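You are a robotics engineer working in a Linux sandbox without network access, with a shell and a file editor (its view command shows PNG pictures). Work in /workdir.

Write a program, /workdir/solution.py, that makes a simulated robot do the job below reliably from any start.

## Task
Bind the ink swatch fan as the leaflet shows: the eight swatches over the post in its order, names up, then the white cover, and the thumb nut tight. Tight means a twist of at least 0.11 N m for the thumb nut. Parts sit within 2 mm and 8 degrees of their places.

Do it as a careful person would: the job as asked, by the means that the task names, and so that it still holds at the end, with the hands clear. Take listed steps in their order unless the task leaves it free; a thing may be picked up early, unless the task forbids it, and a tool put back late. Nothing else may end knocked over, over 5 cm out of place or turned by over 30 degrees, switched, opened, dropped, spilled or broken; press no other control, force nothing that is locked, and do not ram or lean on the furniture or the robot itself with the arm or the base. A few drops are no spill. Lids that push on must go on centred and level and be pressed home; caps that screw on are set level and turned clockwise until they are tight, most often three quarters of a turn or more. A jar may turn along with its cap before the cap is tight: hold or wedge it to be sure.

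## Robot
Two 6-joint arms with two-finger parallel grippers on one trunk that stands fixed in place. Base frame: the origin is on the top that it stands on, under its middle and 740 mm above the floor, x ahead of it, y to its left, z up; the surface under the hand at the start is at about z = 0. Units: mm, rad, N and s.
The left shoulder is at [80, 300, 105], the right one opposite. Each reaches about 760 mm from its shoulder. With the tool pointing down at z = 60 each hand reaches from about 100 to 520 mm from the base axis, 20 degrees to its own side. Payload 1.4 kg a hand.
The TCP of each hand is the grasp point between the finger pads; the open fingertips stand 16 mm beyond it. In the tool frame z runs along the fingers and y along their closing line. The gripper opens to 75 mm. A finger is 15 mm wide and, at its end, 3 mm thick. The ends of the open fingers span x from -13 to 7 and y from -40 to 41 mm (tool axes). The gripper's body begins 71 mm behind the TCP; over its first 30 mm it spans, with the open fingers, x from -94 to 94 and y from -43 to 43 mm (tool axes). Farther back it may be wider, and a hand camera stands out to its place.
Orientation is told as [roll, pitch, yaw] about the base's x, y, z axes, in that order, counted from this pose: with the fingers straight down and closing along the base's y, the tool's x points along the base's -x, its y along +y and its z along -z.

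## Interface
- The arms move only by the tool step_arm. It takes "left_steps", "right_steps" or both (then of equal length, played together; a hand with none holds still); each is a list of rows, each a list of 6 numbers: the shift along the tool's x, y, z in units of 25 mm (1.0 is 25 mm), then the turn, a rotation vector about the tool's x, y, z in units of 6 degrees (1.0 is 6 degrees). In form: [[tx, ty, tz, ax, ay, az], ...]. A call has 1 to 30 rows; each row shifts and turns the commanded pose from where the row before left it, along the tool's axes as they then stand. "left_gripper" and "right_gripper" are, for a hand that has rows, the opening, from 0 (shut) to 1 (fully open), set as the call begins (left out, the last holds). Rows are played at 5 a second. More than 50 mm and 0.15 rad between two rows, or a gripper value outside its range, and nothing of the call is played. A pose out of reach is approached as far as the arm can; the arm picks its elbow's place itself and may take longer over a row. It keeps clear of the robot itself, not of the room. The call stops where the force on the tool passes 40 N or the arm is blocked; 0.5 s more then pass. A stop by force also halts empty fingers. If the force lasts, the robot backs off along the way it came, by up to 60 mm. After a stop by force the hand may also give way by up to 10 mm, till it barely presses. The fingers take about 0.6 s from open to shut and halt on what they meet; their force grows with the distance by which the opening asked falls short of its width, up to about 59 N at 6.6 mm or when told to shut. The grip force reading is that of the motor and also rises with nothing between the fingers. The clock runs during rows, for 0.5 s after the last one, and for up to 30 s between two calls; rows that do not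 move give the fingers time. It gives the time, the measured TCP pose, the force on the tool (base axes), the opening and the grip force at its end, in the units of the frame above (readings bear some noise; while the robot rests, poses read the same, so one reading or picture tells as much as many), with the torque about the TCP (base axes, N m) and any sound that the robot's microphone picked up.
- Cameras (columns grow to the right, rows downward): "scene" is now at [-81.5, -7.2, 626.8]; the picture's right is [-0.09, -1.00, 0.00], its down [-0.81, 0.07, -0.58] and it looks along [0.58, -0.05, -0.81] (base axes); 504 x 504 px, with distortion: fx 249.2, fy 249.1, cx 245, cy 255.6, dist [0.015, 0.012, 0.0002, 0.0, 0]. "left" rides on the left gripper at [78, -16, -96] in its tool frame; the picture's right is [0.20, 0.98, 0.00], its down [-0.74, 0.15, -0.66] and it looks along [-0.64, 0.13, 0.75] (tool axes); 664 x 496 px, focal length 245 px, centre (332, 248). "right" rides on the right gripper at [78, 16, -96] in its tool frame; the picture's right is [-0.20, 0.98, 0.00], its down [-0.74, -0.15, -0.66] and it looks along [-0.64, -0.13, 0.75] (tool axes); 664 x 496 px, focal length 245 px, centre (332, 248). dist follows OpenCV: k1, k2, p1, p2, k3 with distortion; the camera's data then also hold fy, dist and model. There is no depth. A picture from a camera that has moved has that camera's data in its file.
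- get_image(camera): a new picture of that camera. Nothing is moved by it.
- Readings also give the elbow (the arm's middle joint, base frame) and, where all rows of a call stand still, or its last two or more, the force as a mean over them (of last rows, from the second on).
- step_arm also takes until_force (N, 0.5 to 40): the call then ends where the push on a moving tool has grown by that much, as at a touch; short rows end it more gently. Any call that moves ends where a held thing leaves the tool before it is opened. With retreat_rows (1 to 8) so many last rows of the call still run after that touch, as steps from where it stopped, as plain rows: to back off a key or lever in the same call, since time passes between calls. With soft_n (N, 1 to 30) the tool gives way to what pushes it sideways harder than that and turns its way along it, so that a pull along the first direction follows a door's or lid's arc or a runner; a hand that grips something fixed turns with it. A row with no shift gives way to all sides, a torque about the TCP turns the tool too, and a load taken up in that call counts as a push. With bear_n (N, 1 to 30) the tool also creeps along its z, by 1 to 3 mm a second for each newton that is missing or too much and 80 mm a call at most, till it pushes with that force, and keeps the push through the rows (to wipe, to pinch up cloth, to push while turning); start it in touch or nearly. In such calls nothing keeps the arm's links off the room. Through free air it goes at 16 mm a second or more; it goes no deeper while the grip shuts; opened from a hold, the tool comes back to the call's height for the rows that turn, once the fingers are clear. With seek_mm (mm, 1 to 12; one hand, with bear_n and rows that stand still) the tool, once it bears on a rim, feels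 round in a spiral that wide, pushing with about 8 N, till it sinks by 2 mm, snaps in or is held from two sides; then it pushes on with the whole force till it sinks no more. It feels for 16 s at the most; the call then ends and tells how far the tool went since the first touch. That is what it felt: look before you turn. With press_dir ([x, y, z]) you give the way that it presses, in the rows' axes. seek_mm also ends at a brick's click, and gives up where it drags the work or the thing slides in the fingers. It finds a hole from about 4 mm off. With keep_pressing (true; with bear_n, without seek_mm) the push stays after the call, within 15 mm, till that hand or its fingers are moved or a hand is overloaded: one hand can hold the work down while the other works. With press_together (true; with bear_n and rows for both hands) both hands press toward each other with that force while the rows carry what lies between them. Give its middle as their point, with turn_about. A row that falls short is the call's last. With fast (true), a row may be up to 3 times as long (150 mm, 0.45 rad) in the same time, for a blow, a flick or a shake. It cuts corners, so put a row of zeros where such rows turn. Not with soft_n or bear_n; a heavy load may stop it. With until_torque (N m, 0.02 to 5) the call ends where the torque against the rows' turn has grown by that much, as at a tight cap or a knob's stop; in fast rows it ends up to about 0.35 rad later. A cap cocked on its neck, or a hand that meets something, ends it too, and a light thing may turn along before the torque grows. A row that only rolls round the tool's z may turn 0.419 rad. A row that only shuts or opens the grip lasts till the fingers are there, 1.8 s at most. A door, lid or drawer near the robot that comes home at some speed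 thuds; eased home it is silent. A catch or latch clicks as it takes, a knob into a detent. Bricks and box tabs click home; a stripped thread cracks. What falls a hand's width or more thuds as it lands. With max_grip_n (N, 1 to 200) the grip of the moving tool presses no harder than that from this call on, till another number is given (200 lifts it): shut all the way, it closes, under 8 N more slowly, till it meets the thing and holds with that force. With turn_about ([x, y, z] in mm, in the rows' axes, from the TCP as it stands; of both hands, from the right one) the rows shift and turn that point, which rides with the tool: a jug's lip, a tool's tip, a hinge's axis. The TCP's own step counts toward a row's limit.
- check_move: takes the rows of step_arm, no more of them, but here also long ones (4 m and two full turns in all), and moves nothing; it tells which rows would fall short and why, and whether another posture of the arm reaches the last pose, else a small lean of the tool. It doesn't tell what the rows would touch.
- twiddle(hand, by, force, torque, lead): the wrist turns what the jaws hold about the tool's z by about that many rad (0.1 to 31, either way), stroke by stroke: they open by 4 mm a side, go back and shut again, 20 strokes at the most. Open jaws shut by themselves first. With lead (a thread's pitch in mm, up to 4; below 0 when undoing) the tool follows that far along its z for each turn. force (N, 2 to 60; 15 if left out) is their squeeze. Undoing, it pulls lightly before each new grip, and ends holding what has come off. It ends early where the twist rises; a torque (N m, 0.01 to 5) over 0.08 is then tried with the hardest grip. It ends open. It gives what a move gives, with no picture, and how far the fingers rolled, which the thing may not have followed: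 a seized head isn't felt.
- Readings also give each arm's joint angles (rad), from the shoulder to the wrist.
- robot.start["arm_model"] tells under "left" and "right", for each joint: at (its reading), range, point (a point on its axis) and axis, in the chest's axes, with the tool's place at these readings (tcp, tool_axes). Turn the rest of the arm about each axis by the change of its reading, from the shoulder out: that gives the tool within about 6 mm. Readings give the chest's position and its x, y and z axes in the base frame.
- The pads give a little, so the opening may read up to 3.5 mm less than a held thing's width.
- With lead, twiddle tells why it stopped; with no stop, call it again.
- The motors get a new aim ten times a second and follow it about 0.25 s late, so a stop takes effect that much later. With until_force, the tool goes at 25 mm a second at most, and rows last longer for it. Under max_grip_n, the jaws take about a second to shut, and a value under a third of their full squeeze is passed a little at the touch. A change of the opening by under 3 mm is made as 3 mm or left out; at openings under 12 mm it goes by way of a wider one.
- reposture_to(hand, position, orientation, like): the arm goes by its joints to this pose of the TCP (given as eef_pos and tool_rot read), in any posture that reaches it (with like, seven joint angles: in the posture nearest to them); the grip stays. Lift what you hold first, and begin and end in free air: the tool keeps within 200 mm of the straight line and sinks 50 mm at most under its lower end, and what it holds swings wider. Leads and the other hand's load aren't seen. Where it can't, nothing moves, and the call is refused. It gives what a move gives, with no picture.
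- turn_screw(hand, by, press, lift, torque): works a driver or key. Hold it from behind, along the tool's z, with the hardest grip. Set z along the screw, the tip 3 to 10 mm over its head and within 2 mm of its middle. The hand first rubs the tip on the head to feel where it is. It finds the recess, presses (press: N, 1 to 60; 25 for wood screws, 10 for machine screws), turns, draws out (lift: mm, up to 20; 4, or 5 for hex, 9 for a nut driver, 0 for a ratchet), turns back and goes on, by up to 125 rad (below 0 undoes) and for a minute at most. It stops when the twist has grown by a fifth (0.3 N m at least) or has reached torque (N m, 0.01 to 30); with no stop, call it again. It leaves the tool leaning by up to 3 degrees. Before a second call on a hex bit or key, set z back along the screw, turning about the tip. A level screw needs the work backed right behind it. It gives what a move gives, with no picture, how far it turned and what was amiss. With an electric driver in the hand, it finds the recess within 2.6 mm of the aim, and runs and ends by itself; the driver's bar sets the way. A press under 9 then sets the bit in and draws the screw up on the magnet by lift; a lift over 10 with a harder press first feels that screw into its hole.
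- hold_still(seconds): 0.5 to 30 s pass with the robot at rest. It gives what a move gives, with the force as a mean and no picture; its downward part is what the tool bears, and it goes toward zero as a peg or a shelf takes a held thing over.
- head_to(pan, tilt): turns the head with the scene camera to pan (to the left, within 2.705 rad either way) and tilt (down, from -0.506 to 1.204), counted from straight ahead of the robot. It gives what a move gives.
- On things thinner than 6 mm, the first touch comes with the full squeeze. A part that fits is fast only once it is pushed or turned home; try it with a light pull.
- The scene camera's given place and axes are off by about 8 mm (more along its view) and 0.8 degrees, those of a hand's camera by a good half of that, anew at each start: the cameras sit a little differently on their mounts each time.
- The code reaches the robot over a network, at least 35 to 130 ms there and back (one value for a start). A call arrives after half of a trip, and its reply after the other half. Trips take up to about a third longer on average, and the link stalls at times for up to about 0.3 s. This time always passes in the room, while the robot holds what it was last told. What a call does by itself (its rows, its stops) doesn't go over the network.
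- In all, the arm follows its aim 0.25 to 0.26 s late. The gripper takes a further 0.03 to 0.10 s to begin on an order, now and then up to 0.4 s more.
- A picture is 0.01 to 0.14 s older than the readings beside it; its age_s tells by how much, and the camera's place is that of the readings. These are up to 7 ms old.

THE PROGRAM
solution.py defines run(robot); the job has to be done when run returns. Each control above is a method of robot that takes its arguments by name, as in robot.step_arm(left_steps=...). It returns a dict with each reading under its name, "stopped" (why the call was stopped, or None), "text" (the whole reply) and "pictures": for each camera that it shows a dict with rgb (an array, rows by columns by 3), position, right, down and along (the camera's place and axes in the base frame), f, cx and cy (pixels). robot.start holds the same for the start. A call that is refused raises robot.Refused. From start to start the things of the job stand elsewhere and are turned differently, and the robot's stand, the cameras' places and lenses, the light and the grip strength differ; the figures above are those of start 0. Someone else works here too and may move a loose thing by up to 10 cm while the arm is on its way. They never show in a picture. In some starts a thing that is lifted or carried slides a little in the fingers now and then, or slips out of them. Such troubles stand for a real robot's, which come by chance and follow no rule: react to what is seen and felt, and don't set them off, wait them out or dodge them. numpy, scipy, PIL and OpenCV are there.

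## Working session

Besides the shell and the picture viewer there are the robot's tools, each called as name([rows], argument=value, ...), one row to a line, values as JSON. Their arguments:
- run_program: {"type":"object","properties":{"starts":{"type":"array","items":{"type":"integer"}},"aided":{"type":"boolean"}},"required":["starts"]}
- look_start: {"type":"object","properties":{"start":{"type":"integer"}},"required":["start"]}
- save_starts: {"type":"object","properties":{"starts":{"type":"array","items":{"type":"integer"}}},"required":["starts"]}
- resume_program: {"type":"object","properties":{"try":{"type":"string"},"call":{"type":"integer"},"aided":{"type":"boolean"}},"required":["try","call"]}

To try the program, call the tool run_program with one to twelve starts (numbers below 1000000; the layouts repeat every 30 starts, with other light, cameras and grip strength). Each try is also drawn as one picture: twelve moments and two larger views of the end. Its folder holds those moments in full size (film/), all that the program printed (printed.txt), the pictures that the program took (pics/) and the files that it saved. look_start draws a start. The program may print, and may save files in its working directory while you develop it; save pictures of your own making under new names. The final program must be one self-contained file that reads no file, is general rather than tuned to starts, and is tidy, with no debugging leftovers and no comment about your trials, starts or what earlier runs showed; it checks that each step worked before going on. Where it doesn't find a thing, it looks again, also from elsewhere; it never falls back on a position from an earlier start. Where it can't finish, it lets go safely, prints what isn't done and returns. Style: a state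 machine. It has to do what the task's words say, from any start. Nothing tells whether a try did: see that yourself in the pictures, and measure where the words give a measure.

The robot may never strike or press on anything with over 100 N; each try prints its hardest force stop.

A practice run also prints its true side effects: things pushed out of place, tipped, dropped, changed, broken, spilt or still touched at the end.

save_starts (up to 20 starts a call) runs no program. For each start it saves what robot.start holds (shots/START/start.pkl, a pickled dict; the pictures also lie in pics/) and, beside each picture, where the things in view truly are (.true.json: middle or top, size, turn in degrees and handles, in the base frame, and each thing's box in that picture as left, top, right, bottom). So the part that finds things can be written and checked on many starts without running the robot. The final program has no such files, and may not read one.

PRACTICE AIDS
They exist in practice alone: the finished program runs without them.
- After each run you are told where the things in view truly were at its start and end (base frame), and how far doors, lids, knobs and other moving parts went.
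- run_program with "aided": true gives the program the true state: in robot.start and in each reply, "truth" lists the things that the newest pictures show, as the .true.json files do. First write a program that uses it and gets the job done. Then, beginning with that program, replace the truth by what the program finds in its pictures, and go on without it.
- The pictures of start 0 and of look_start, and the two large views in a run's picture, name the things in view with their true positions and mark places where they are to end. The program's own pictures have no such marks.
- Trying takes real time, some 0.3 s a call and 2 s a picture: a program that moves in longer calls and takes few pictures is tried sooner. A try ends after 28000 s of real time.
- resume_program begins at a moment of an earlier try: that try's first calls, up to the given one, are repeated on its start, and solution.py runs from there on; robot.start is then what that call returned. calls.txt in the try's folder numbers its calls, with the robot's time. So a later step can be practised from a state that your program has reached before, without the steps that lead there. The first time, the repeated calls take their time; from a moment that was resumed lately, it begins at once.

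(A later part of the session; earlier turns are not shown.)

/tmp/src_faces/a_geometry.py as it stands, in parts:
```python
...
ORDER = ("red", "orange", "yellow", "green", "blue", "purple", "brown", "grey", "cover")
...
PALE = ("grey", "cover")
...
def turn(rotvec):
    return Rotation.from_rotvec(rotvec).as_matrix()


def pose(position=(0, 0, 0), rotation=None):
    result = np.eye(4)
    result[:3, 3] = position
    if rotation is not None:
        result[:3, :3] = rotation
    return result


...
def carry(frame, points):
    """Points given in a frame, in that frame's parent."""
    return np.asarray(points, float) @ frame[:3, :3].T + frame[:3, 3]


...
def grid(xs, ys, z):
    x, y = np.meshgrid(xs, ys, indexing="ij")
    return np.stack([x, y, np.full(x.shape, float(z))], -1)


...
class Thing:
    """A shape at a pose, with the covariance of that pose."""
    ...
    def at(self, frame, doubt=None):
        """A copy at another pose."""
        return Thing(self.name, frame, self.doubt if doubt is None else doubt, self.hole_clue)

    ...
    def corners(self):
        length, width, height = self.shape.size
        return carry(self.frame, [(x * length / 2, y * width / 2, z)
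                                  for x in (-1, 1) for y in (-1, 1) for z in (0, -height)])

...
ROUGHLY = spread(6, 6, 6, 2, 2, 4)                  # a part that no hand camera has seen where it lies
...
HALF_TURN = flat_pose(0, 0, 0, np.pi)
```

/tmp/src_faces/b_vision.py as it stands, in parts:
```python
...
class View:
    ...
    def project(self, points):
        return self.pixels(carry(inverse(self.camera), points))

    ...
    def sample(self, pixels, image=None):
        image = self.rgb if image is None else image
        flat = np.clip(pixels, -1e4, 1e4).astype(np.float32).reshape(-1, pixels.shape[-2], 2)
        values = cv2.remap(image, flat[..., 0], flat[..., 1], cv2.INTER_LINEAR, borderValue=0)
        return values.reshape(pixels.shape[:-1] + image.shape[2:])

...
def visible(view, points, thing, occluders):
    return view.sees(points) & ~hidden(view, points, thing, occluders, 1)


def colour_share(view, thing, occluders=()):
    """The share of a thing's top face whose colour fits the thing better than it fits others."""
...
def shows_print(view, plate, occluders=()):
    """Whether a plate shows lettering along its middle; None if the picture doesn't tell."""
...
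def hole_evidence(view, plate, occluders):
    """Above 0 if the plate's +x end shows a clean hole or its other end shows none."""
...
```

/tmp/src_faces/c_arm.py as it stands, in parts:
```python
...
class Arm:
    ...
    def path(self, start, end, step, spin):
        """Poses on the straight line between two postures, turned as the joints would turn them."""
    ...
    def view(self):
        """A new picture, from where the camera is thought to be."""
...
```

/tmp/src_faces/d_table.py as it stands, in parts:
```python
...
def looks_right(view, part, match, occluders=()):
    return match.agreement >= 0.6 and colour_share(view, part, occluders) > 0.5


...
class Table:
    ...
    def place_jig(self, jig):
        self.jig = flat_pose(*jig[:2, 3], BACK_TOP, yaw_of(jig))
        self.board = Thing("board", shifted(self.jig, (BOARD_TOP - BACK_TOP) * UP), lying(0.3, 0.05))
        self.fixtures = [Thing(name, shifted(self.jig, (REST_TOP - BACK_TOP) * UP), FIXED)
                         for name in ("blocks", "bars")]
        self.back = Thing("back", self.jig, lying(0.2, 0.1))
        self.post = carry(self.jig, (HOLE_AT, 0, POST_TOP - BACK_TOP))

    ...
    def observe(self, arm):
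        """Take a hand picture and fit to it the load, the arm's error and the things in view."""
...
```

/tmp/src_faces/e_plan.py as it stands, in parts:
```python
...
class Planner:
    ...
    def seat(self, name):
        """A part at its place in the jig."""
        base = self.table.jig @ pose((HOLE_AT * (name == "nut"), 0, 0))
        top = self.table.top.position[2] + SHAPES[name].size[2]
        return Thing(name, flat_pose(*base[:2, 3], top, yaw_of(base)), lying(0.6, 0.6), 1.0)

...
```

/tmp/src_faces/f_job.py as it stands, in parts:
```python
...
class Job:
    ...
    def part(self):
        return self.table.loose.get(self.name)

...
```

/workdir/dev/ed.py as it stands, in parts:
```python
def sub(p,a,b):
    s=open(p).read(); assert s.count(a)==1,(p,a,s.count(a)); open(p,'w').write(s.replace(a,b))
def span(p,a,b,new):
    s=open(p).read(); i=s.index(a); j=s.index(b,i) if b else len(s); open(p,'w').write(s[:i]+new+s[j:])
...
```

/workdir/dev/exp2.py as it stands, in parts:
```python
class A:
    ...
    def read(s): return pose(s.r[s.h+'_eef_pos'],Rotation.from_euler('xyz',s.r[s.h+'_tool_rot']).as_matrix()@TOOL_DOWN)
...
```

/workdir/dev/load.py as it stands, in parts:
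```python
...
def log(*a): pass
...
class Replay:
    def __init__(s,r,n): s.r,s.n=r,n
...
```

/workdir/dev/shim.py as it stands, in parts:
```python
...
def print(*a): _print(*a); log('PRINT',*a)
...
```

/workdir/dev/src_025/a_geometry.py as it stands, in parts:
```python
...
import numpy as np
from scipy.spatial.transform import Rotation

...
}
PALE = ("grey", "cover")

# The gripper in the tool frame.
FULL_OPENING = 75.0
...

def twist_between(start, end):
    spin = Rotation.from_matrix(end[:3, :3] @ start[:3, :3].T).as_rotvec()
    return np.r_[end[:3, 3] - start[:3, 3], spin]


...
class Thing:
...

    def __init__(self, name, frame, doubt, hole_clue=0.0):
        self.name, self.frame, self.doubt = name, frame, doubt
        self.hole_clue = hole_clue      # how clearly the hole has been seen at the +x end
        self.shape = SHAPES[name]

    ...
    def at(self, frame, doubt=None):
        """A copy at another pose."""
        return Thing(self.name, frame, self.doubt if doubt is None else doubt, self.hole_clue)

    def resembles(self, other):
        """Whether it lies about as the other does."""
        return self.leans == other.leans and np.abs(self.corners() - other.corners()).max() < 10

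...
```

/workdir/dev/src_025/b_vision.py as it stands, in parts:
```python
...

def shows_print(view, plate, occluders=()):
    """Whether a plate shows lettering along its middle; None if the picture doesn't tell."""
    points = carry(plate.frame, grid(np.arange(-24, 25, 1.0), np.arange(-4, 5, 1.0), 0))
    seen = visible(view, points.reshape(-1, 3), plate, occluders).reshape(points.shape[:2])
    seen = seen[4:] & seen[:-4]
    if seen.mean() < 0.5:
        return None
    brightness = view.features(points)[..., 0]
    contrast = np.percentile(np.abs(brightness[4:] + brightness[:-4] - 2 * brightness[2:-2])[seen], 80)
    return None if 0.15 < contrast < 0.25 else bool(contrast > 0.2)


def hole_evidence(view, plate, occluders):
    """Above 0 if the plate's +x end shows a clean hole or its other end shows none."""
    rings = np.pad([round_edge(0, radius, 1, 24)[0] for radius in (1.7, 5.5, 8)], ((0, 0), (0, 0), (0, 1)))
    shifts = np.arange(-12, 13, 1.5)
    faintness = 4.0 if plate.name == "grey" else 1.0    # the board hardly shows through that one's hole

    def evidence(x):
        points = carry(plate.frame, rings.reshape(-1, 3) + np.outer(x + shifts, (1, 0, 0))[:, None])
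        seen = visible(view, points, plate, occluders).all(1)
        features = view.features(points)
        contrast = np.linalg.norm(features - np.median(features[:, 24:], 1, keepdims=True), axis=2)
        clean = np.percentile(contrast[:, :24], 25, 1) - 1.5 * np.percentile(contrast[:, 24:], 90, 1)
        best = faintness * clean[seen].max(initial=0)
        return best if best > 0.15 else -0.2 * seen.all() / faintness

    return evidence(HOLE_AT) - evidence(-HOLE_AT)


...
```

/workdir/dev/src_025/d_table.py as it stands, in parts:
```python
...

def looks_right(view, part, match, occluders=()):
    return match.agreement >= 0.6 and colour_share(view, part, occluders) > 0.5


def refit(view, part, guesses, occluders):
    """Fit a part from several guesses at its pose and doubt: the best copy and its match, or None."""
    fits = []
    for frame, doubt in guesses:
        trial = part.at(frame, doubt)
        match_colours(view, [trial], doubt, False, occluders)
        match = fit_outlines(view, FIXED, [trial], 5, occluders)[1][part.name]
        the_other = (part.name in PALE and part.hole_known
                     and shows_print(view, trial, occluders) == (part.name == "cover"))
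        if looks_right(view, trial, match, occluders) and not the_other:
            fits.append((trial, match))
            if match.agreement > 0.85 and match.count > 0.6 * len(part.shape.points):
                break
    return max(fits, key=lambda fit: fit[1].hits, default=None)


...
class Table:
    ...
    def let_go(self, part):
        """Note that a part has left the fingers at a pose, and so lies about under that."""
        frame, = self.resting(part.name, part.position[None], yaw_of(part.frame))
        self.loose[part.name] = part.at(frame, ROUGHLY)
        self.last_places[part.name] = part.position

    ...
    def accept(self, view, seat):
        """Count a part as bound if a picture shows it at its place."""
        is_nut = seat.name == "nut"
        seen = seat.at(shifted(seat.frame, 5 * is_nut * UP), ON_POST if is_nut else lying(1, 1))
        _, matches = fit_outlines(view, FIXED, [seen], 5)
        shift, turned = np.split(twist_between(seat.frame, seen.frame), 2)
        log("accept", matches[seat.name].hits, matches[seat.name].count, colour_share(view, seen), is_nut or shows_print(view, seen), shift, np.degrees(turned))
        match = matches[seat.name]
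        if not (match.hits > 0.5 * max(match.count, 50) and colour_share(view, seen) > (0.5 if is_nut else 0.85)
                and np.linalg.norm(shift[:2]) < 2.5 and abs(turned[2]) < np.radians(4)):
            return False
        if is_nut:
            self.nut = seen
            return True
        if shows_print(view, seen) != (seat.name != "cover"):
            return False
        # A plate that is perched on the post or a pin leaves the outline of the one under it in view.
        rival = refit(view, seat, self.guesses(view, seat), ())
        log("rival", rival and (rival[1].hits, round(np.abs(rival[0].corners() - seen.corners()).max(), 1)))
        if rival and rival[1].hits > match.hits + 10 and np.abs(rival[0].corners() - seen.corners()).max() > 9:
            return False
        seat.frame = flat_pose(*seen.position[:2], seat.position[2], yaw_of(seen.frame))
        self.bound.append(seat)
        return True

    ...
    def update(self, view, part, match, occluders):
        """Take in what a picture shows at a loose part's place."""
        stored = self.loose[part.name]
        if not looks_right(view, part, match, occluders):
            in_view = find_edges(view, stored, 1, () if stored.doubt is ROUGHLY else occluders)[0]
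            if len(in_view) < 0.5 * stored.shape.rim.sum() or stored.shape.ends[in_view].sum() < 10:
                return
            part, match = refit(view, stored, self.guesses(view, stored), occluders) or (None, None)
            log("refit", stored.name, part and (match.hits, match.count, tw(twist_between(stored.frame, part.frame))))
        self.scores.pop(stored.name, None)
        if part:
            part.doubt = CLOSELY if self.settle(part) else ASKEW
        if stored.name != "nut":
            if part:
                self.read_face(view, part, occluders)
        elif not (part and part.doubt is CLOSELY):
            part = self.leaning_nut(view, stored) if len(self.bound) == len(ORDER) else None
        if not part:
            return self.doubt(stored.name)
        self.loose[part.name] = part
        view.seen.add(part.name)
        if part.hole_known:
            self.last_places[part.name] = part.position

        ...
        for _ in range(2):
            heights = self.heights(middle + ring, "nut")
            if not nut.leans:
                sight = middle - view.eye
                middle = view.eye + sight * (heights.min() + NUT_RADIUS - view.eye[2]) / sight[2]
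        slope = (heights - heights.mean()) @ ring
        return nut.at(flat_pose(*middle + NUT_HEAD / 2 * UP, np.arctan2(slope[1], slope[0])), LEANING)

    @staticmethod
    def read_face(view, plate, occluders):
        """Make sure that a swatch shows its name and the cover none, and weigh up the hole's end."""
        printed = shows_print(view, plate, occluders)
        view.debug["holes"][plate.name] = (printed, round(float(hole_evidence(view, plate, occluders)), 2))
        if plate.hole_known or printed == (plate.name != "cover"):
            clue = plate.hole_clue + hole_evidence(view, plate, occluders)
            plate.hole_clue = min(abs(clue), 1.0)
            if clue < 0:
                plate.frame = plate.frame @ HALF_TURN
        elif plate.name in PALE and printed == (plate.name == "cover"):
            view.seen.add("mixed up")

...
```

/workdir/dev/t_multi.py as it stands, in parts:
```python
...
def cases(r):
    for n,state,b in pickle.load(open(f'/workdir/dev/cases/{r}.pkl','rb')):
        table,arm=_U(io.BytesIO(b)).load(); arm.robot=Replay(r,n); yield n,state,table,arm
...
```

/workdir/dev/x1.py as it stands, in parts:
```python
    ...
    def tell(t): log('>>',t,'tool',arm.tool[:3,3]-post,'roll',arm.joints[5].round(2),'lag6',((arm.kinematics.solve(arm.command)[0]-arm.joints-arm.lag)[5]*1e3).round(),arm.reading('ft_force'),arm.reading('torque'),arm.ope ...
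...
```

```bash
cd /workdir; sed -n 118,140p src/b_vision.py; echo ------; cat dev/x34.py; echo ------; cat dev/shim.py dev/e_drop.py dev/ed.py dev/load.py dev/build.sh; echo -----; cat dev/t_plan.py; cat dev/t_multi.py | head -60
```

```text
            if self.board_colour.max() >= 250 and len(unclipped) > 20:
                hue = lit_colour(unclipped)
                self.board_colour = hue * (self.board_colour / hue).max()


# ---------------------------------------------------------------- fitting outlines

class Match:
    """How well an outline fits a picture, from its points that are in view and that lie on an edge."""

    def __init__(self, shape, in_view=(), hits=()):
        in_view, hits = np.array(in_view, int), np.array(hits, int)
        self.hits, self.count = len(hits), len(in_view)
        self.shows_bore = (~shape.rim[hits]).sum() >= 10
        # The ends count on their own, as only they or the hole fix an outline lengthwise.
        lengthwise = 0.1 + shape.ends[hits].sum() / max(shape.ends[in_view].sum(), 10)
        self.agreement = min(self.hits / max(self.count, 40), max(lengthwise, 0.7 * self.shows_bore))


def hidden(view, points, owner, occluders, margin):
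    """Which points of a thing are hidden by other things."""
    result = np.zeros(points.shape[:-1], bool)
    for other in occluders:
------
exec(open('/workdir/dev/x33.py').read().split("if __name__")[0])
from scipy.ndimage import median_filter
def ink(f):
    rgb=f['rgb'].astype(np.float32)[60-24:60+25,3:-3]; seen=f['seen'][60-24:60+25,3:-3]
    b=np.log(rgb.sum(2)+36); d=np.abs(b-median_filter(b,(1,int(sys.argv[1])),mode='nearest'))
    ys=np.arange(-16,17); out=[]
    for band,win in ((np.abs(ys)<=3,np.abs(ys)<=10),((ys>=6)&(ys<=12),ys>=0),((ys<=-6)&(ys>=-12),ys<=0)):
        ok=seen[:,win].all(1)
        out.append(np.percentile(d[ok][:,band].max(1),60) if ok.mean()>0.4 else np.nan)
    return out
G=collections.defaultdict(list)
for f in F:
    down=(f['run']=='025_start74' and f['name']=='yellow' and f['n']>112) or (f['run']=='025_start72' and f['name']=='brown' and f['n']>361)
    if f['run']=='025_start73' and f['n']>355: continue
    a,l,r=ink(f); f['a']=a; f['b']=np.fmax(l,r); f['cls']=f['name']+'-down'*down; f['tag']=f"{f['a']:.2f} {f['b']:.2f}"
    G[f['cls']].append((f['a'],f['b']))
np.set_printoptions(precision=3)
for k,v in sorted(G.items()):
    v=np.array(v); print(k,len(v),np.isnan(v).sum(0),'name',np.nanpercentile(v[:,0],[0,1,5,50,95,99,100]),'title',np.nanpercentile(v[:,1],[0,1,5,50,95,99,100]))
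H=[f for f in F if 'cls' in f]
s=lambda l,k: sorted([f for f in l if np.isfinite(k(f))],key=k)
tile(s([f for f in H if f['name']!='cover' and 'down' not in f['cls']],lambda f:f['a'])[:6]+s([f for f in H if f['name']=='cover'],lambda f:f['b'])[:6]+s([f for f in H if f['name']=='cover'],lambda f:-f['a'])[:6]+s([f for f in H if 'down' in f['cls']],lambda f:-max(f['a'],f['b']))[:6]+s([f for f in H if f['name']=='grey'],lambda f:-f['b'])[:6])
------


# ---- development only
import pickle, time, os, traceback
np.set_printoptions(suppress=True, linewidth=220, precision=2)
def tw(t): return np.r_[t[:3], np.degrees(t[3:])].round(1)
class Rec:
    def __init__(s, robot): s.r=robot; s.start=robot.start; s.Refused=robot.Refused; s.calls=[]; s.n=0; s.t=0
    def __getattr__(s, name):
        def f(**kw):
            r=getattr(s.r,name)(**kw); s.n+=1; s.t=r.get('time_s',s.t)
            s.calls.append((name,kw,{**r,'pictures':{c:{k:v for k,v in p.items() if k!='rgb'} for c,p in r.get('pictures',{}).items()}}))
            if r.get('stopped'): log('STOPPED',name,r['stopped'])
            if name not in('step_arm','get_image') or any(k in kw for k in('bear_n','until_force','until_torque')): log('TEXT',name,[l for l in r['text'].split('\n') if not l.startswith(('left_','right_','chest','head','time'))])
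            for k in r:
                if 'sound' in k and r[k]: log('SOUND',r[k])
            return r
        return f
REC=None; FIX=[]
_print=print
def print(*a): _print(*a); log('PRINT',*a)
LOG=[]
def log(*a): LOG.append(' '.join(str(x) for x in (f'[{REC.n} {REC.t:.0f}s]',*a))); open('log.txt','a').write(LOG[-1]+'\n')
_observe=Table.observe
def observe(self,arm,*a,**k):
    v=_observe(self,arm,*a,**k); d=v.debug
    FIX.append((arm.side,d['joints'],d['twist'],d['remaining'],d['total'],REC.n))
    log('   see',arm.side[0],tw(d['innovation']),f"n{d['tries']}",d['total'],' '.join(f'{n[:3]}{m.hits}/{m.count}' for n,m in d['matches'].items()),getattr(v,'load_match',''),d['holes'] or '')
    im=v.rgb*(0.6+0.4*v.clear[...,None]); im=cv2.resize(im[:340],None,fx=2,fy=2,interpolation=cv2.INTER_CUBIC).clip(0,255).astype(np.uint8).copy()
    for t in d['things']+([arm.held.at(v.carrier@arm.held.frame)] if arm.held else []):
        for p in v.project(carry(t.frame,t.shape.points)):
            if np.abs(p).max()<2000: cv2.circle(im,tuple(((p+.5)*2-.5).round().astype(int)),1,(0,255,255),-1)
    os.makedirs('o',exist_ok=True); cv2.imwrite(f'o/{REC.n:03d}.jpg',im[...,::-1],[cv2.IMWRITE_JPEG_QUALITY,88])
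    return v
Table.observe=observe
class _P(pickle.Pickler):
    def persistent_id(s,o):
        if o is REC: return 'REC'
        if isinstance(o,(type,np.ndarray)):
            for k,v in globals().items():
                if v is o and (isinstance(o,np.ndarray) or o.__module__==Job.__module__): return k
        for k,v in SHAPES.items():
            if v is o: return 'S:'+k
class _U(pickle.Unpickler):
    def persistent_load(s,k): return SHAPES[k[2:]] if k.startswith('S:') else globals()[k]
def save_job(job,state):
    os.makedirs('s',exist_ok=True)
    for a in job.arms: a.reply={k:v for k,v in a.reply.items() if k!='pictures'}
    with open(f's/{REC.n:03d}_{state}.pkl','wb') as f: _P(f).dump(job)
def load_job(path):
    import glob
    path=glob.glob('/workdir/runs/'+path)[0]; REC.n=int(os.path.basename(path)[:3])
    return _U(open(path,'rb')).load()
def drive(job,state,stop=None):
    while state:
        if stop and stop(job,state): return state
        save_job(job,state.__name__); log('STATE',state.__name__,job.name if job.table else '')
        state=job.step(state)
    save_job(job,"end")
def _run(robot):
    job=Job(robot); drive(job,job.survey)
def run(robot):
    global REC
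    REC=Rec(robot); t0=time.time()
    try: (experiment if 'experiment' in globals() else _run)(REC)
    except Exception as e: log(traceback.format_exc()); _print('CRASH',repr(e))
    _print('real',round(time.time()-t0),'cpu',round(time.process_time()))
    pickle.dump((robot.start,REC.calls,FIX),open('log.pkl','wb'))
def inject(job,seed,span=50,names=PARTS):
    rnd=np.random.default_rng(seed); due={n:int(rnd.integers(2,span)) for n in names}
    play=Arm.play
    def patched(self,frames,opening=None,**options):
        name=self.held and self.held.name
        if name in due and opening is None and self.holds() and not job.table.nut:
            k=due[name]
            if k>=len(frames): due[name]-=len(frames)
            else:
                del due[name]
                if k: play(self,frames[:k])
                log('DROP',name,self.loads[0].position-job.table.jig[:3,3]*(1,1,0),round(np.degrees(yaw_of(self.loads[0].frame))))
                play(self,frames[k:k+2]+frames[k:k+2][-1:],grip_width(name)+5)
                play(self,[self.command]*3,0)
                self.command=self.command
                raise Interrupted('test drop')
        play(self,frames,opening,**options)
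    Arm.play=patched
def experiment(robot):
    job=Job(robot); inject(job,int(abs(robot.start['left_eef_pos'][2])*1000+abs(robot.start['right_eef_pos'][0])*10)+SEED)
    drive(job,job.survey)
SEED=2
def sub(p,a,b):
    s=open(p).read(); assert s.count(a)==1,(p,a,s.count(a)); open(p,'w').write(s.replace(a,b))
def span(p,a,b,new):
    s=open(p).read(); i=s.index(a); j=s.index(b,i) if b else len(s); open(p,'w').write(s[:i]+new+s[j:])
A,B,C,D,E,F=['/workdir/src/'+n+'.py' for n in 'a_geometry b_vision c_arm d_table e_plan f_job'.split()]
import pickle,json,sys,time,glob
exec(''.join(open(f).read() for f in sorted(glob.glob('/workdir/src/*.py'))))
def log(*a): pass
np.set_printoptions(suppress=True,linewidth=220,precision=2)
def short(n): return n.replace(' swatch','').replace('fan front ','').replace('thumb ','').replace('fan back cover','back')
def truth(s): return {short(t['name']):t for t in json.load(open(f'/workdir/shots/{s}/pics/000_scene.true.json'))['things']}
def start(s): return pickle.load(open(f'/workdir/shots/{s}/start.pkl','rb'))
def tw(t): return np.r_[t[:3],np.degrees(t[3:])]
def overlay(view,things,sc=2,rows=340):
    im=view.rgb*(0.6+0.4*view.clear[...,None]); im=cv2.resize(im[:rows],None,fx=sc,fy=sc,interpolation=cv2.INTER_CUBIC).clip(0,255).astype(np.uint8).copy()
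    for t in things:
        for p in view.project(carry(t.frame,t.shape.points)):
            if np.abs(p).max()<2000: cv2.circle(im,tuple(((p+.5)*sc-.5).round().astype(int)),1,(0,255,255),-1)
    return im[...,::-1]
def line(v):
    d=v.debug; return f"innov {tw(d['innovation']).round(1)} n{d['tries']} {d['total']} "+' '.join(f'{n[:3]}{m.hits}/{m.count}' for n,m in d['matches'].items())+' '+' '.join(f"H{n[:3]}{np.array(h,float).round(2)}" for n,h in d['holes'].items())
import os
class _U(pickle.Unpickler):
    def persistent_load(s,k): return None if k=='REC' else SHAPES[k[2:]] if k.startswith('S:') else globals()[k]
def rundir(r): return sorted(glob.glob(f'/workdir/runs/{r}*'))[0]
def states(r,pat='*'): return sorted(glob.glob(rundir(r)+f'/s/*_{pat}.pkl'))
def load_state(p): return _U(open(p,'rb')).load()
_cache={}
def run_pictures(r):
    if r not in _cache:
        s,calls,fix=pickle.load(open(rundir(r)+'/log.pkl','rb'))
        calls=[('pad',{},{})]*int(open(rundir(r)+'/log.txt').readline()[1:].split()[0])+calls
        files=[f for f in sorted(glob.glob(rundir(r)+'/pics/*.png'),key=lambda f:int(os.path.basename(f).split('_')[0])) if not os.path.basename(f).startswith('000')]
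        idx=[i+1 for i,c in enumerate(calls) if c[0]=='get_image']
        files=files[len(files)-len(idx):]
        _cache[r]=calls,dict(zip(idx,files))
    return _cache[r]
class Replay:
    def __init__(s,r,n): s.r,s.n=r,n
    def get_image(s,camera):
        calls,files=run_pictures(s.r); p=dict(calls[s.n-1][2]['pictures'][camera]); p['rgb']=cv2.imread(files[s.n])[...,::-1].copy()
        return {'pictures':{camera:p}}
Table.last_places=property(lambda s:s.__dict__.setdefault('_lp',{}),lambda s,v:s.__dict__.__setitem__('_lp',v)); Job.in_the_way=None; Grasp.level=False
def drops():
    for f in sorted(glob.glob('/workdir/dev/cases/drops_*.pkl')): yield from pickle.load(open(f,'rb'))
#!/bin/bash
cd /workdir; cat src/*.py dev/shim.py "$@" > solution.py; python3 -m py_compile solution.py && wc -l solution.py
-----
exec(open('dev/truefit.py').read().split("if __name__")[0])
seen=set()
for s in range(30):
    b=tuple(truth(s)['back']['centre'][:2])
    if b in seen: continue
    seen.add(b); st=start(s)
    class Fake: start=st
    arms=[Arm(Fake,h) for h in('left','right')]; tb=true_things(s); tb.rests=dict(tb.loose); P=Planner(tb,arms); o=[]; t0=time.time()
    th=[f'{m:.2f}' for m,g in P.threading_grasps('red')]
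    for n in ORDER:
        r=P.plan(tb.loose[n])
        if r is None: o.append(n+' NONE')
        else:
            g,pl=r; o.append(f"{n[:3]}:{g.arm.side[0]}{np.degrees(g.pitch):.0f}/{g.along:.0f}"+('' if pl is None else f"→({pl[0,3]-b[0]:.0f},{pl[1,3]-b[1]:.0f},{np.degrees(yaw_of(pl)):.0f}){np.degrees(P.plan(tb.loose[n].at(pl))[0].pitch):.0f}"))
        tb.bound.append(P.seat(n)); del tb.loose[n]
    print(b,th,*o,round(time.time()-t0,1))
exec(open('/workdir/dev/load.py').read())
import io
def cases(r):
    for n,state,b in pickle.load(open(f'/workdir/dev/cases/{r}.pkl','rb')):
        table,arm=_U(io.BytesIO(b)).load(); arm.robot=Replay(r,n); yield n,state,table,arm
def rank(m): return (m[0]+2*m[2])/max(m[1]+2*m[3],80)
if __name__=='__main__':
  for r in sys.argv[1].split(','):
    for n,state,table,arm in cases(r):
        view=arm.view(); doubt=arm.error.advance(arm.joints); view.carrier=arm.tool
        view.balance(table.board,table.solids()+arm.loads)
        if arm.held and not arm.held.leans:
            close,tool=view.with_fingers(),view.carrier; res=[]
            for along,reach in((0,5),(-2.5,2),(2.5,2)):
                load=arm.held.at(tool@pinched(arm.held)@pose((along,0,0)),in_axes(tool,IN_HAND)); close.carrier=tool
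                m=fit_outlines(close,FIXED,[load],reach)[1][load.name]
                e=find_edges(close,load,1.5,()); rs=edge_terms(close,load,e)[0]; bore=((np.abs(rs)<0.7)&~load.shape.rim[e[0][e[3]]]).sum()
                res.append((m[0],bore,carry(inverse(tool)@load.frame,(HOLE_AT*(load.name!='nut'),0,0))))
            b=max(res,key=lambda x:x[0]+x[1]); d=b[2]-res[0][2]
            print('L',r[9:],n,state,load.name,[(int(x[0]),int(x[1])) for x in res],d.round(1),'BIG' if np.linalg.norm(d)>0.8 else '')
            table.fit_load(arm,view)
        occ=table.solids()+arm.loads; tool=arm.tool; fits=[]
        for s in (0*SURPRISE,SURPRISE):
            f=Sighting(view,tool,doubt,s,table,occ); fits.append((np.sum([NO_MATCH,*f.matches.values()],0),f.carrier,f.share))
        old=fits[0] if fits[0][2]>0.8 else max(fits,key=lambda f:f[2])
        for d in (-5,5):
            view.carrier=shifted(fits[0][1],d*table.jig[:3,0])
            th=[t.at(t.frame) for t in f.things if t.doubt is not ROUGHLY and not t.leans]
            th=[{x.name:x for x in table.landmarks()}[t.name].at({x.name:x for x in table.landmarks()}[t.name].frame) for t in th]
            _,m=fit_outlines(view,doubt+SURPRISE,th,3,occ,tool); fits.append((np.sum([NO_MATCH,*m.values()],0),view.carrier,0))
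        b=max(fits,key=lambda f:rank(f[0])); d=carry(b[1],TIP)-carry(old[1],TIP)
        print('C',r[9:],n,state,round(rank(old[0]),2),[round(float(rank(f[0])),2) for f in fits],d.round(1),'BIG' if np.linalg.norm(d)>1.2 else '',flush=True)
```

```bash
cd /workdir; cat > dev/p1.py <<'EOF'
exec(open('dev/ed.py').read())
sub(A,"from scipy.spatial.transform import Rotation","from scipy.ndimage import median_filter\nfrom scipy.spatial.transform import Rotation")
sub(A,'PALE = ("grey", "cover")\n','PALE = ("grey", "cover")\nFACES = {**dict.fromkeys(ORDER, "name"), "cover": "title"}      # the print that belongs on top\n')
sub(A,'''def twist_between(start, end):''','''def turned_about(point, rotvec):
    return pose(point, turn(rotvec)) @ pose(-point)


def twist_between(start, end):''')
sub(A,'''    def __init__(self, name, frame, doubt, hole_clue=0.0):
        self.name, self.frame, self.doubt = name, frame, doubt
        self.hole_clue = hole_clue      # how clearly the hole has been seen at the +x end
''','''    def __init__(self, name, frame, doubt, hole_clue=0.0, face_down=False):
        self.name, self.frame, self.doubt = name, frame, doubt
        self.hole_clue = hole_clue      # how clearly the hole has been seen at the +x end
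        self.face_down = face_down
''')
sub(A,"self.doubt if doubt is None else doubt, self.hole_clue)","self.doubt if doubt is None else doubt, self.hole_clue, self.face_down)")
sub(A,"        return self.leans == other.leans and np.abs(self.corners() - other.corners()).max() < 10",
"""        return (self.leans == other.leans and self.face_down == other.face_down
                and np.abs(self.corners() - other.corners()).max() < 10)""")
span(B,"def shows_print(","def hole_evidence(",'''def face_of(view, plate, occluders=()):
    """What a plate shows: a "name" along its middle, a "title" beside that, or it is "blank".

    None if the picture doesn't tell.
    """
    across = np.arange(-16, 17.0)
    points = carry(plate.frame, grid(np.arange(-24, 25.0), across, 0))
    seen = visible(view, points.reshape(-1, 3), plate, occluders).reshape(points.shape[:2])
    brightness = np.log(view.sample(view.project(points)).sum(2) + 36)
    ink = np.abs(brightness - median_filter(brightness, (1, 29), mode="nearest"))

    def lettering(line):
        in_view = seen[:, np.abs(across - line) <= 10].all(1)
        strokes = ink[in_view][:, np.abs(across - line) <= 3].max(1)
        return np.percentile(strokes, 60) if in_view.mean() > 0.4 else np.nan

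    middle, beside = lettering(0), np.fmax(lettering(9), lettering(-9))
    if middle > 0.18:
        return "name"
    if beside > 0.17 and plate.name in PALE:
        return "title"
    return "blank" if middle < 0.11 and beside < 0.11 else None


''')
sub(D,'''def looks_right(view, part, match, occluders=()):
    return match.agreement >= 0.6 and colour_share(view, part, occluders) > 0.5

''','''def looks_right(view, part, match, occluders=()):
    return match.agreement >= 0.6 and colour_share(view, part, occluders) > 0.5


def is_the_other(view, part, things):
    """Whether a pale plate that was known before has now been fitted to the other pale one."""
    if part.name not in PALE or not part.hole_known:
        return False
    other, = set(PALE) - {part.name}
    face = face_of(view, part, things)
    return face == FACES[other] or face != FACES[part.name] and any(
        thing.name == other and np.linalg.norm(thing.position - part.position) < 6 for thing in things)

''')
sub(D,'''        the_other = (part.name in PALE and part.hole_known
                     and shows_print(view, trial, occluders) == (part.name == "cover"))
        if looks_right(view, trial, match, occluders) and not the_other:''','''        if looks_right(view, trial, match, occluders) and not is_the_other(view, trial, occluders):''')
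sub(D,'''        self.loose[part.name] = part.at(frame, ROUGHLY)
        self.last_places''','''        self.loose[part.name] = Thing(part.name, frame, ROUGHLY, min(part.hole_clue, 0.4), part.face_down)
        self.last_places''')
sub(D,"is_nut or shows_print(view, seen), shift","is_nut or face_of(view, seen), shift")
sub(D,'''        if shows_print(view, seen) != (seat.name != "cover"):''','''        if face_of(view, seen) != FACES[seat.name]:''')
sub(D,'''        if not looks_right(view, part, match, occluders):
            in_view''','''        if not looks_right(view, part, match, occluders) or is_the_other(view, part, occluders):
            in_view''')
span(D,'''        """Make sure that a swatch shows its name''','''    @staticmethod
    def fit_load''','''        """See which face a plate shows, and weigh up which end has the hole."""
        face = face_of(view, plate, occluders)
        view.debug["holes"][plate.name] = (face, round(float(hole_evidence(view, plate, occluders)), 2))
        its_own = face in ("blank", FACES[plate.name])
        if its_own:
            plate.face_down = face == "blank"
        if its_own or plate.hole_known:
            clue = plate.hole_clue + hole_evidence(view, plate, occluders)
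            plate.hole_clue = min(abs(clue), 1.0)
            if clue < 0:
                plate.frame = plate.frame @ HALF_TURN
        elif face and plate.name in PALE:
            view.seen.add("mixed up")

''')
EOF
python3 dev/p1.py; sed -i "s/Grasp.level=False/Grasp.level=False; Thing.face_down=False; Arm.shortfalls=()/" dev/load.py
sed -i "s/f\"H{n\[:3\]}{np.array(h,float).round(2)}\"/f\"H{n[:3]}{h}\"/" dev/load.py
cat dev/x5.py; cat dev/x27.py; cat dev/x26.py; ls dev/cases; cat dev/t_smoke.py
```

```text
exec(open('/workdir/dev/t_multi.py').read().split("if __name__")[0])
for r in sys.argv[1].split(','):
    FIX={f[5]:f for f in pickle.load(open(rundir(r)+'/log.pkl','rb'))[2]}
    t0=time.time(); N=0; sh=[]
    for n,state,table,arm in cases(r):
        table.place_jig(table.jig); N+=1
        held=arm.held and arm.held.frame.copy()
        v=table.observe(arm); d=v.debug
        diff=carry(v.carrier,TIP)-carry(nudge(arm.read_pose,FIX[n][2]),TIP); s=d['total'][0]/max(d['total'][1],80); sh.append(s)
        if (np.linalg.norm(diff)>1.3 and state in('thread','lower','regrip','confirm')) or s<0.62 or (arm.held and 'load' not in v.seen): print(r[9:],n,state,diff.round(1),line(v)[:110],getattr(v,'load_match',''),flush=True)
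    print(r,N,round(time.time()-t0),'share',np.percentile(sh,[5,25,50,75]))
exec(open('/workdir/dev/load.py').read())
import io
L=[]
def log(*a): L.append(a)
N=0; rv=[]
for f in sorted(glob.glob('dev/cases/0*.pkl'))[int(sys.argv[1])::2]:
    r=os.path.basename(f)[:-4]
    lines=open(rundir(r)+'/log.txt').read().split('\n')
    bound={int(l[1:].split()[0]) for l in lines if ' bound [' in l}
    for n,state,b in pickle.load(open(f,'rb')):
        if state!='confirm': continue
        table,arm=_U(io.BytesIO(b)).load(); arm.robot=Replay(r,n); table.place_jig(table.jig)
        seat=Planner(table,[arm]).seat(PARTS[len(table.bound)]); L.clear()
        got=table.accept(table.observe(arm),seat); N+=1
        if got!=(n in bound): print(r,n,seat.name,got,[l for l in L if l[0] in('accept','rival')],flush=True)
        a=[l for l in L if l[0]=='accept'][0]; q=[l for l in L if l[0]=='rival']
        if got and q and q[0][1]: rv.append((q[0][1][0]-a[1],q[0][1][1]))
rv=np.array(rv); print(N,len(rv),'near misses',rv[(rv[:,0]>-15)&(rv[:,1]>5)])
exec(open('/workdir/dev/load.py').read())
import io
def err(a,b):
    t=Thing('red',a,0); return min(np.abs(t.corners()-t.at(f).corners()).max() for f in (b,b@HALF_TURN))
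ok=0
for k,d in enumerate(drops()):
    if k%2!=int(sys.argv[1]) or d['bound']: continue
    out=[]; t0=time.time(); part=None
    for c in d['cases'][:3]:
        n,state,b=c
        table,arm=_U(io.BytesIO(b)).load(); arm.robot=Replay(d['run'],n); table.place_jig(table.jig)
        if part is None: table.let_go(Thing(d['name'],d['drop'],ROUGHLY,1.0))
        else: table.loose[d['name']]=part
        v=table.observe(arm); part=table.loose[d['name']]
        out.append((n,d['name'] in v.seen,'C' if part.doubt is CLOSELY else '',None if d['final'] is None else round(err(part.frame,d['final']))))
    P=Planner(table,[arm])
    if not out[0][1] or not out[-1][1] or out[-1][3] is None or out[-1][3]>3: print(d['run'],d['name'],out,round(np.degrees(tilt_of(part.frame))),round(time.time()-t0,1),flush=True)
    else: ok+=1
print('ok',ok)
019_start0.pkl
019_start10.pkl
019_start11.pkl
019_start12.pkl
019_start13.pkl
019_start14.pkl
019_start15.pkl
019_start16.pkl
019_start17.pkl
019_start19.pkl
019_start7.pkl
019_start9.pkl
021_start0.pkl
021_start16.pkl
021_start20.pkl
021_start21.pkl
021_start22.pkl
021_start23.pkl
021_start24.pkl
021_start25.pkl
021_start26.pkl
021_start27.pkl
021_start28.pkl
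021_start9.pkl
025_start72.pkl
025_start73.pkl
025_start74.pkl
025_start76.pkl
drops_a.pkl
drops_b.pkl
faces_a.pkl
faces_b.pkl
# runs the built solution.py against a recorded run till it diverges
import os,sys,tempfile
exec(open('/workdir/dev/t_replay.py').read().split("if __name__")[0])
r=sys.argv[1]
os.chdir(tempfile.mkdtemp())
ns={'__name__':'solution'}
import types
m=types.ModuleType('solution'); sys.modules['solution']=m
exec(open('/workdir/solution.py').read(),m.__dict__)
t=Tape(r,0); t.__dict__['start']=pickle.load(open(rundir(r)+'/log.pkl','rb'))[0]
m.run(t)
print(open('log.txt').read()[-1500:] if os.path.exists('log.txt') else '')
```

```bash
cd /workdir; cat > dev/x35.py <<'EOF'
exec(open('/workdir/dev/t_multi.py').read().split("if __name__")[0])
C=collections.Counter()
for f in sorted(glob.glob('dev/cases/02*.pkl'))[int(sys.argv[1])::2]:
    r=os.path.basename(f)[:-4]
    for n,state,table,arm in cases(r):
        if state in('regrip','lower'): continue
        table.place_jig(table.jig)
        try: v=table.observe(arm)
        except KeyError: continue
        for k,(face,h) in v.debug['holes'].items():
            C[k,face]+=1
            if face not in(None,FACES[k]): print(r,n,state,k,face,h,flush=True)
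        if 'mixed up' in v.seen: print(r,n,'MIXED')
print(sorted(C.items(),key=str))
EOF
(timeout 570 python3 dev/x35.py 0 > /tmp/a.txt 2>&1 &  timeout 570 python3 dev/x35.py 1 > /tmp/b.txt 2>&1; wait); cat /tmp/a.txt /tmp/b.txt
```

```text
025_start72 367 locate brown blank 0.4
025_start72 369 pick brown blank 0.66
025_start72 371 pick brown blank 0.99
025_start72 381 lay_out brown blank 0.77
025_start72 384 pick brown blank 0.68
025_start72 386 pick brown blank 0.41
025_start72 410 locate brown blank 0.0
025_start72 412 pick brown blank 0.0
025_start72 414 pick brown blank 0.0
025_start72 416 pick brown blank 0.0
025_start72 450 locate brown blank 0.0
025_start72 452 pick brown blank 0.0
025_start72 455 pick brown blank 0.0
025_start72 457 pick brown blank 0.0
025_start72 459 pick brown blank 0.0
025_start72 529 locate brown blank 0.91
025_start72 531 pick brown blank 1.06
025_start72 533 pick brown blank 0.84
025_start72 535 pick brown blank 0.64
025_start72 537 pick brown blank 0.8
025_start72 545 locate brown blank 0.97
025_start72 552 locate brown blank 0.91
025_start74 117 locate yellow blank -0.59
025_start74 120 pick yellow blank -1.27
025_start74 124 pick yellow blank 1.1
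025_start74 126 pick yellow blank 0.94
025_start74 147 locate yellow blank -0.2
025_start74 149 pick yellow blank 0.0
025_start74 151 pick yellow blank 0.0
025_start74 153 pick yellow blank 0.0
025_start74 174 locate yellow blank -0.2
025_start74 176 pick yellow blank 0.0
025_start74 178 pick yellow blank 0.0
025_start74 180 pick yellow blank 0.0
025_start74 192 locate yellow blank -0.2
025_start74 194 pick yellow blank 0.0
025_start74 196 pick yellow blank 0.0
025_start74 208 locate yellow blank -0.2
025_start74 210 pick yellow blank 0.0
025_start74 212 pick yellow blank 0.0
025_start74 214 pick yellow blank 0.0
025_start74 226 locate yellow blank -0.2
025_start74 228 pick yellow blank 0.0
025_start74 230 pick yellow blank 0.0
025_start74 232 pick yellow blank 0.0
025_start74 252 locate yellow blank 0.0
[(('blue', 'name'), 95), (('blue', None), 49), (('brown', 'blank'), 22), (('brown', 'name'), 91), (('brown', None), 30), (('cover', 'title'), 104), (('cover', None), 25), (('green', 'name'), 64), (('green', None), 15), (('grey', 'name'), 100), (('grey', None), 80), (('orange', 'name'), 103), (('orange', None), 14), (('purple', 'name'), 100), (('purple', None), 3), (('red', 'name'), 41), (('red', None), 4), (('yellow', 'blank'), 24), (('yellow', 'name'), 65), (('yellow', None), 1)]
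[(('blue', 'name'), 89), (('blue', None), 31), (('brown', 'name'), 85), (('brown', None), 24), (('cover', 'title'), 107), (('cover', None), 25), (('green', 'name'), 71), (('green', None), 3), (('grey', 'name'), 94), (('grey', None), 61), (('orange', 'name'), 78), (('orange', None), 6), (('purple', 'name'), 96), (('purple', None), 5), (('red', 'name'), 31), (('red', None), 4), (('yellow', 'name'), 53), (('yellow', None), 3)]
```

```bash
cd /workdir; (timeout 570 python3 dev/x27.py 0 > /tmp/a.txt 2>&1 &  timeout 570 python3 dev/x27.py 1 > /tmp/b.txt 2>&1; wait); cut -c1-250 /tmp/a.txt /tmp/b.txt; cat dev/x23.py; cat dev/x28.py
```

```text
021_start20 262 brown True [('accept', 78, 110, np.float64(1.0), 'name', array([ 0.48, -0.42,  0.  ]), array([ 0.  , -0.  ,  0.35])), ('rival', None)]
142 96 near misses [[  8.    5.3]
 [  0.    6.6]
 [ -4.   13.2]
 [ 17.    6. ]
 [ 26.    5.5]
 [ 16.    5.4]
 [ -3.    5.7]
 [-10.   12.5]
 [ -1.    7. ]
 [ 25.    5.1]
 [  8.    5.3]]
021_start23 60 orange False [('accept', 59, 110, np.float64(0.6979166666666666), 'name', array([ 0.34,  1.57, -0.  ]), array([-0.  ,  0.  , -0.34]))]
125 109 near misses [[ 21.    5.2]
 [  3.    9.1]
 [ 17.    8. ]
 [-14.   19.3]
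 [ 16.    7.8]
 [  4.    8.9]
 [ -7.    7.9]
 [  3.    7.9]
 [-12.   28.4]]
exec(open('dev/load.py').read())
def scan(r,verbose=None):
    s,calls,fix=pickle.load(open(rundir(r)+'/log.pkl','rb'))
    def rp(rep,side): return pose(rep[side+'_eef_pos'],Rotation.from_euler('xyz',rep[side+'_tool_rot']).as_matrix()@TOOL_DOWN)
    cmd={k:rp(s,k) for k in('left','right')}
    for n,(name,kw,rep) in enumerate(calls,1):
        if name!='step_arm': continue
        side='left' if 'left_steps' in kw else 'right'
        for row in kw[side+'_steps']: cmd[side]=cmd[side]@pose(np.array(row[:3])*25,turn(np.radians(6)*np.array(row[3:])))
        d=tw(twist_between(rp(rep,side),cmd[side]))
        note=[l[:170] for l in rep['text'].split('\n') if 'out of reach' in l or 'leant' in l]
        if (verbose and verbose[0]<=n<=verbose[1]) or (not verbose and note): print(r,n,side,len(kw[side+'_steps']),cmd[side][:3,3].round(),d.round(1),note)
        if rep['stopped']: cmd={k:rp(rep,k) if k==side else cmd[k] for k in cmd}
if len(sys.argv)>2: scan(sys.argv[1],(int(sys.argv[2]),int(sys.argv[3])))
else:
    for r in sorted(glob.glob('runs/'+sys.argv[1]+'_start*')): scan(os.path.basename(r))
exec(open('/workdir/dev/load.py').read())
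import io
def show(p): 
    if p is None: return None
    g,pl=p; return (g.arm.side,round(np.degrees(g.pitch)),g.along,g.play,g.level,None if pl is None else pl[:2,3].round())
for k,d in enumerate(drops()):
    if k%2!=int(sys.argv[1]) or d['bound']: continue
    part=None
    for c in d['cases'][:3]:
        n,state,b=c
        table,arm=_U(io.BytesIO(b)).load(); arm.robot=Replay(d['run'],n); table.place_jig(table.jig)
        if part is None: table.let_go(Thing(d['name'],d['drop'],ROUGHLY,1.0))
        else: table.loose[d['name']]=part
        v=table.observe(arm); part=table.loose[d['name']]
    if part.doubt is ROUGHLY: continue
    j=load_state(f"{rundir(d['run'])}/s/{d['n']:03d}_recover.pkl"); P=Planner(table,j.arms)
    t0=time.time(); p=P.plan(part); extra=''
    if p is None:
        m=P.make_room(part); extra=('room',m and (m[0],show(m[1])),'drag',bool(P.drag(part)))
    if p is None or p[0].level or p[0].play<10 or tilt_of(part.frame)>0.1: print(d['run'],d['n'],d['name'],'roll',round(np.degrees(roll_of(part.frame))),'tilt',round(np.degrees(tilt_of(part.frame))),show(p),extra,round(time.time()-t0,1),flush=True)
```

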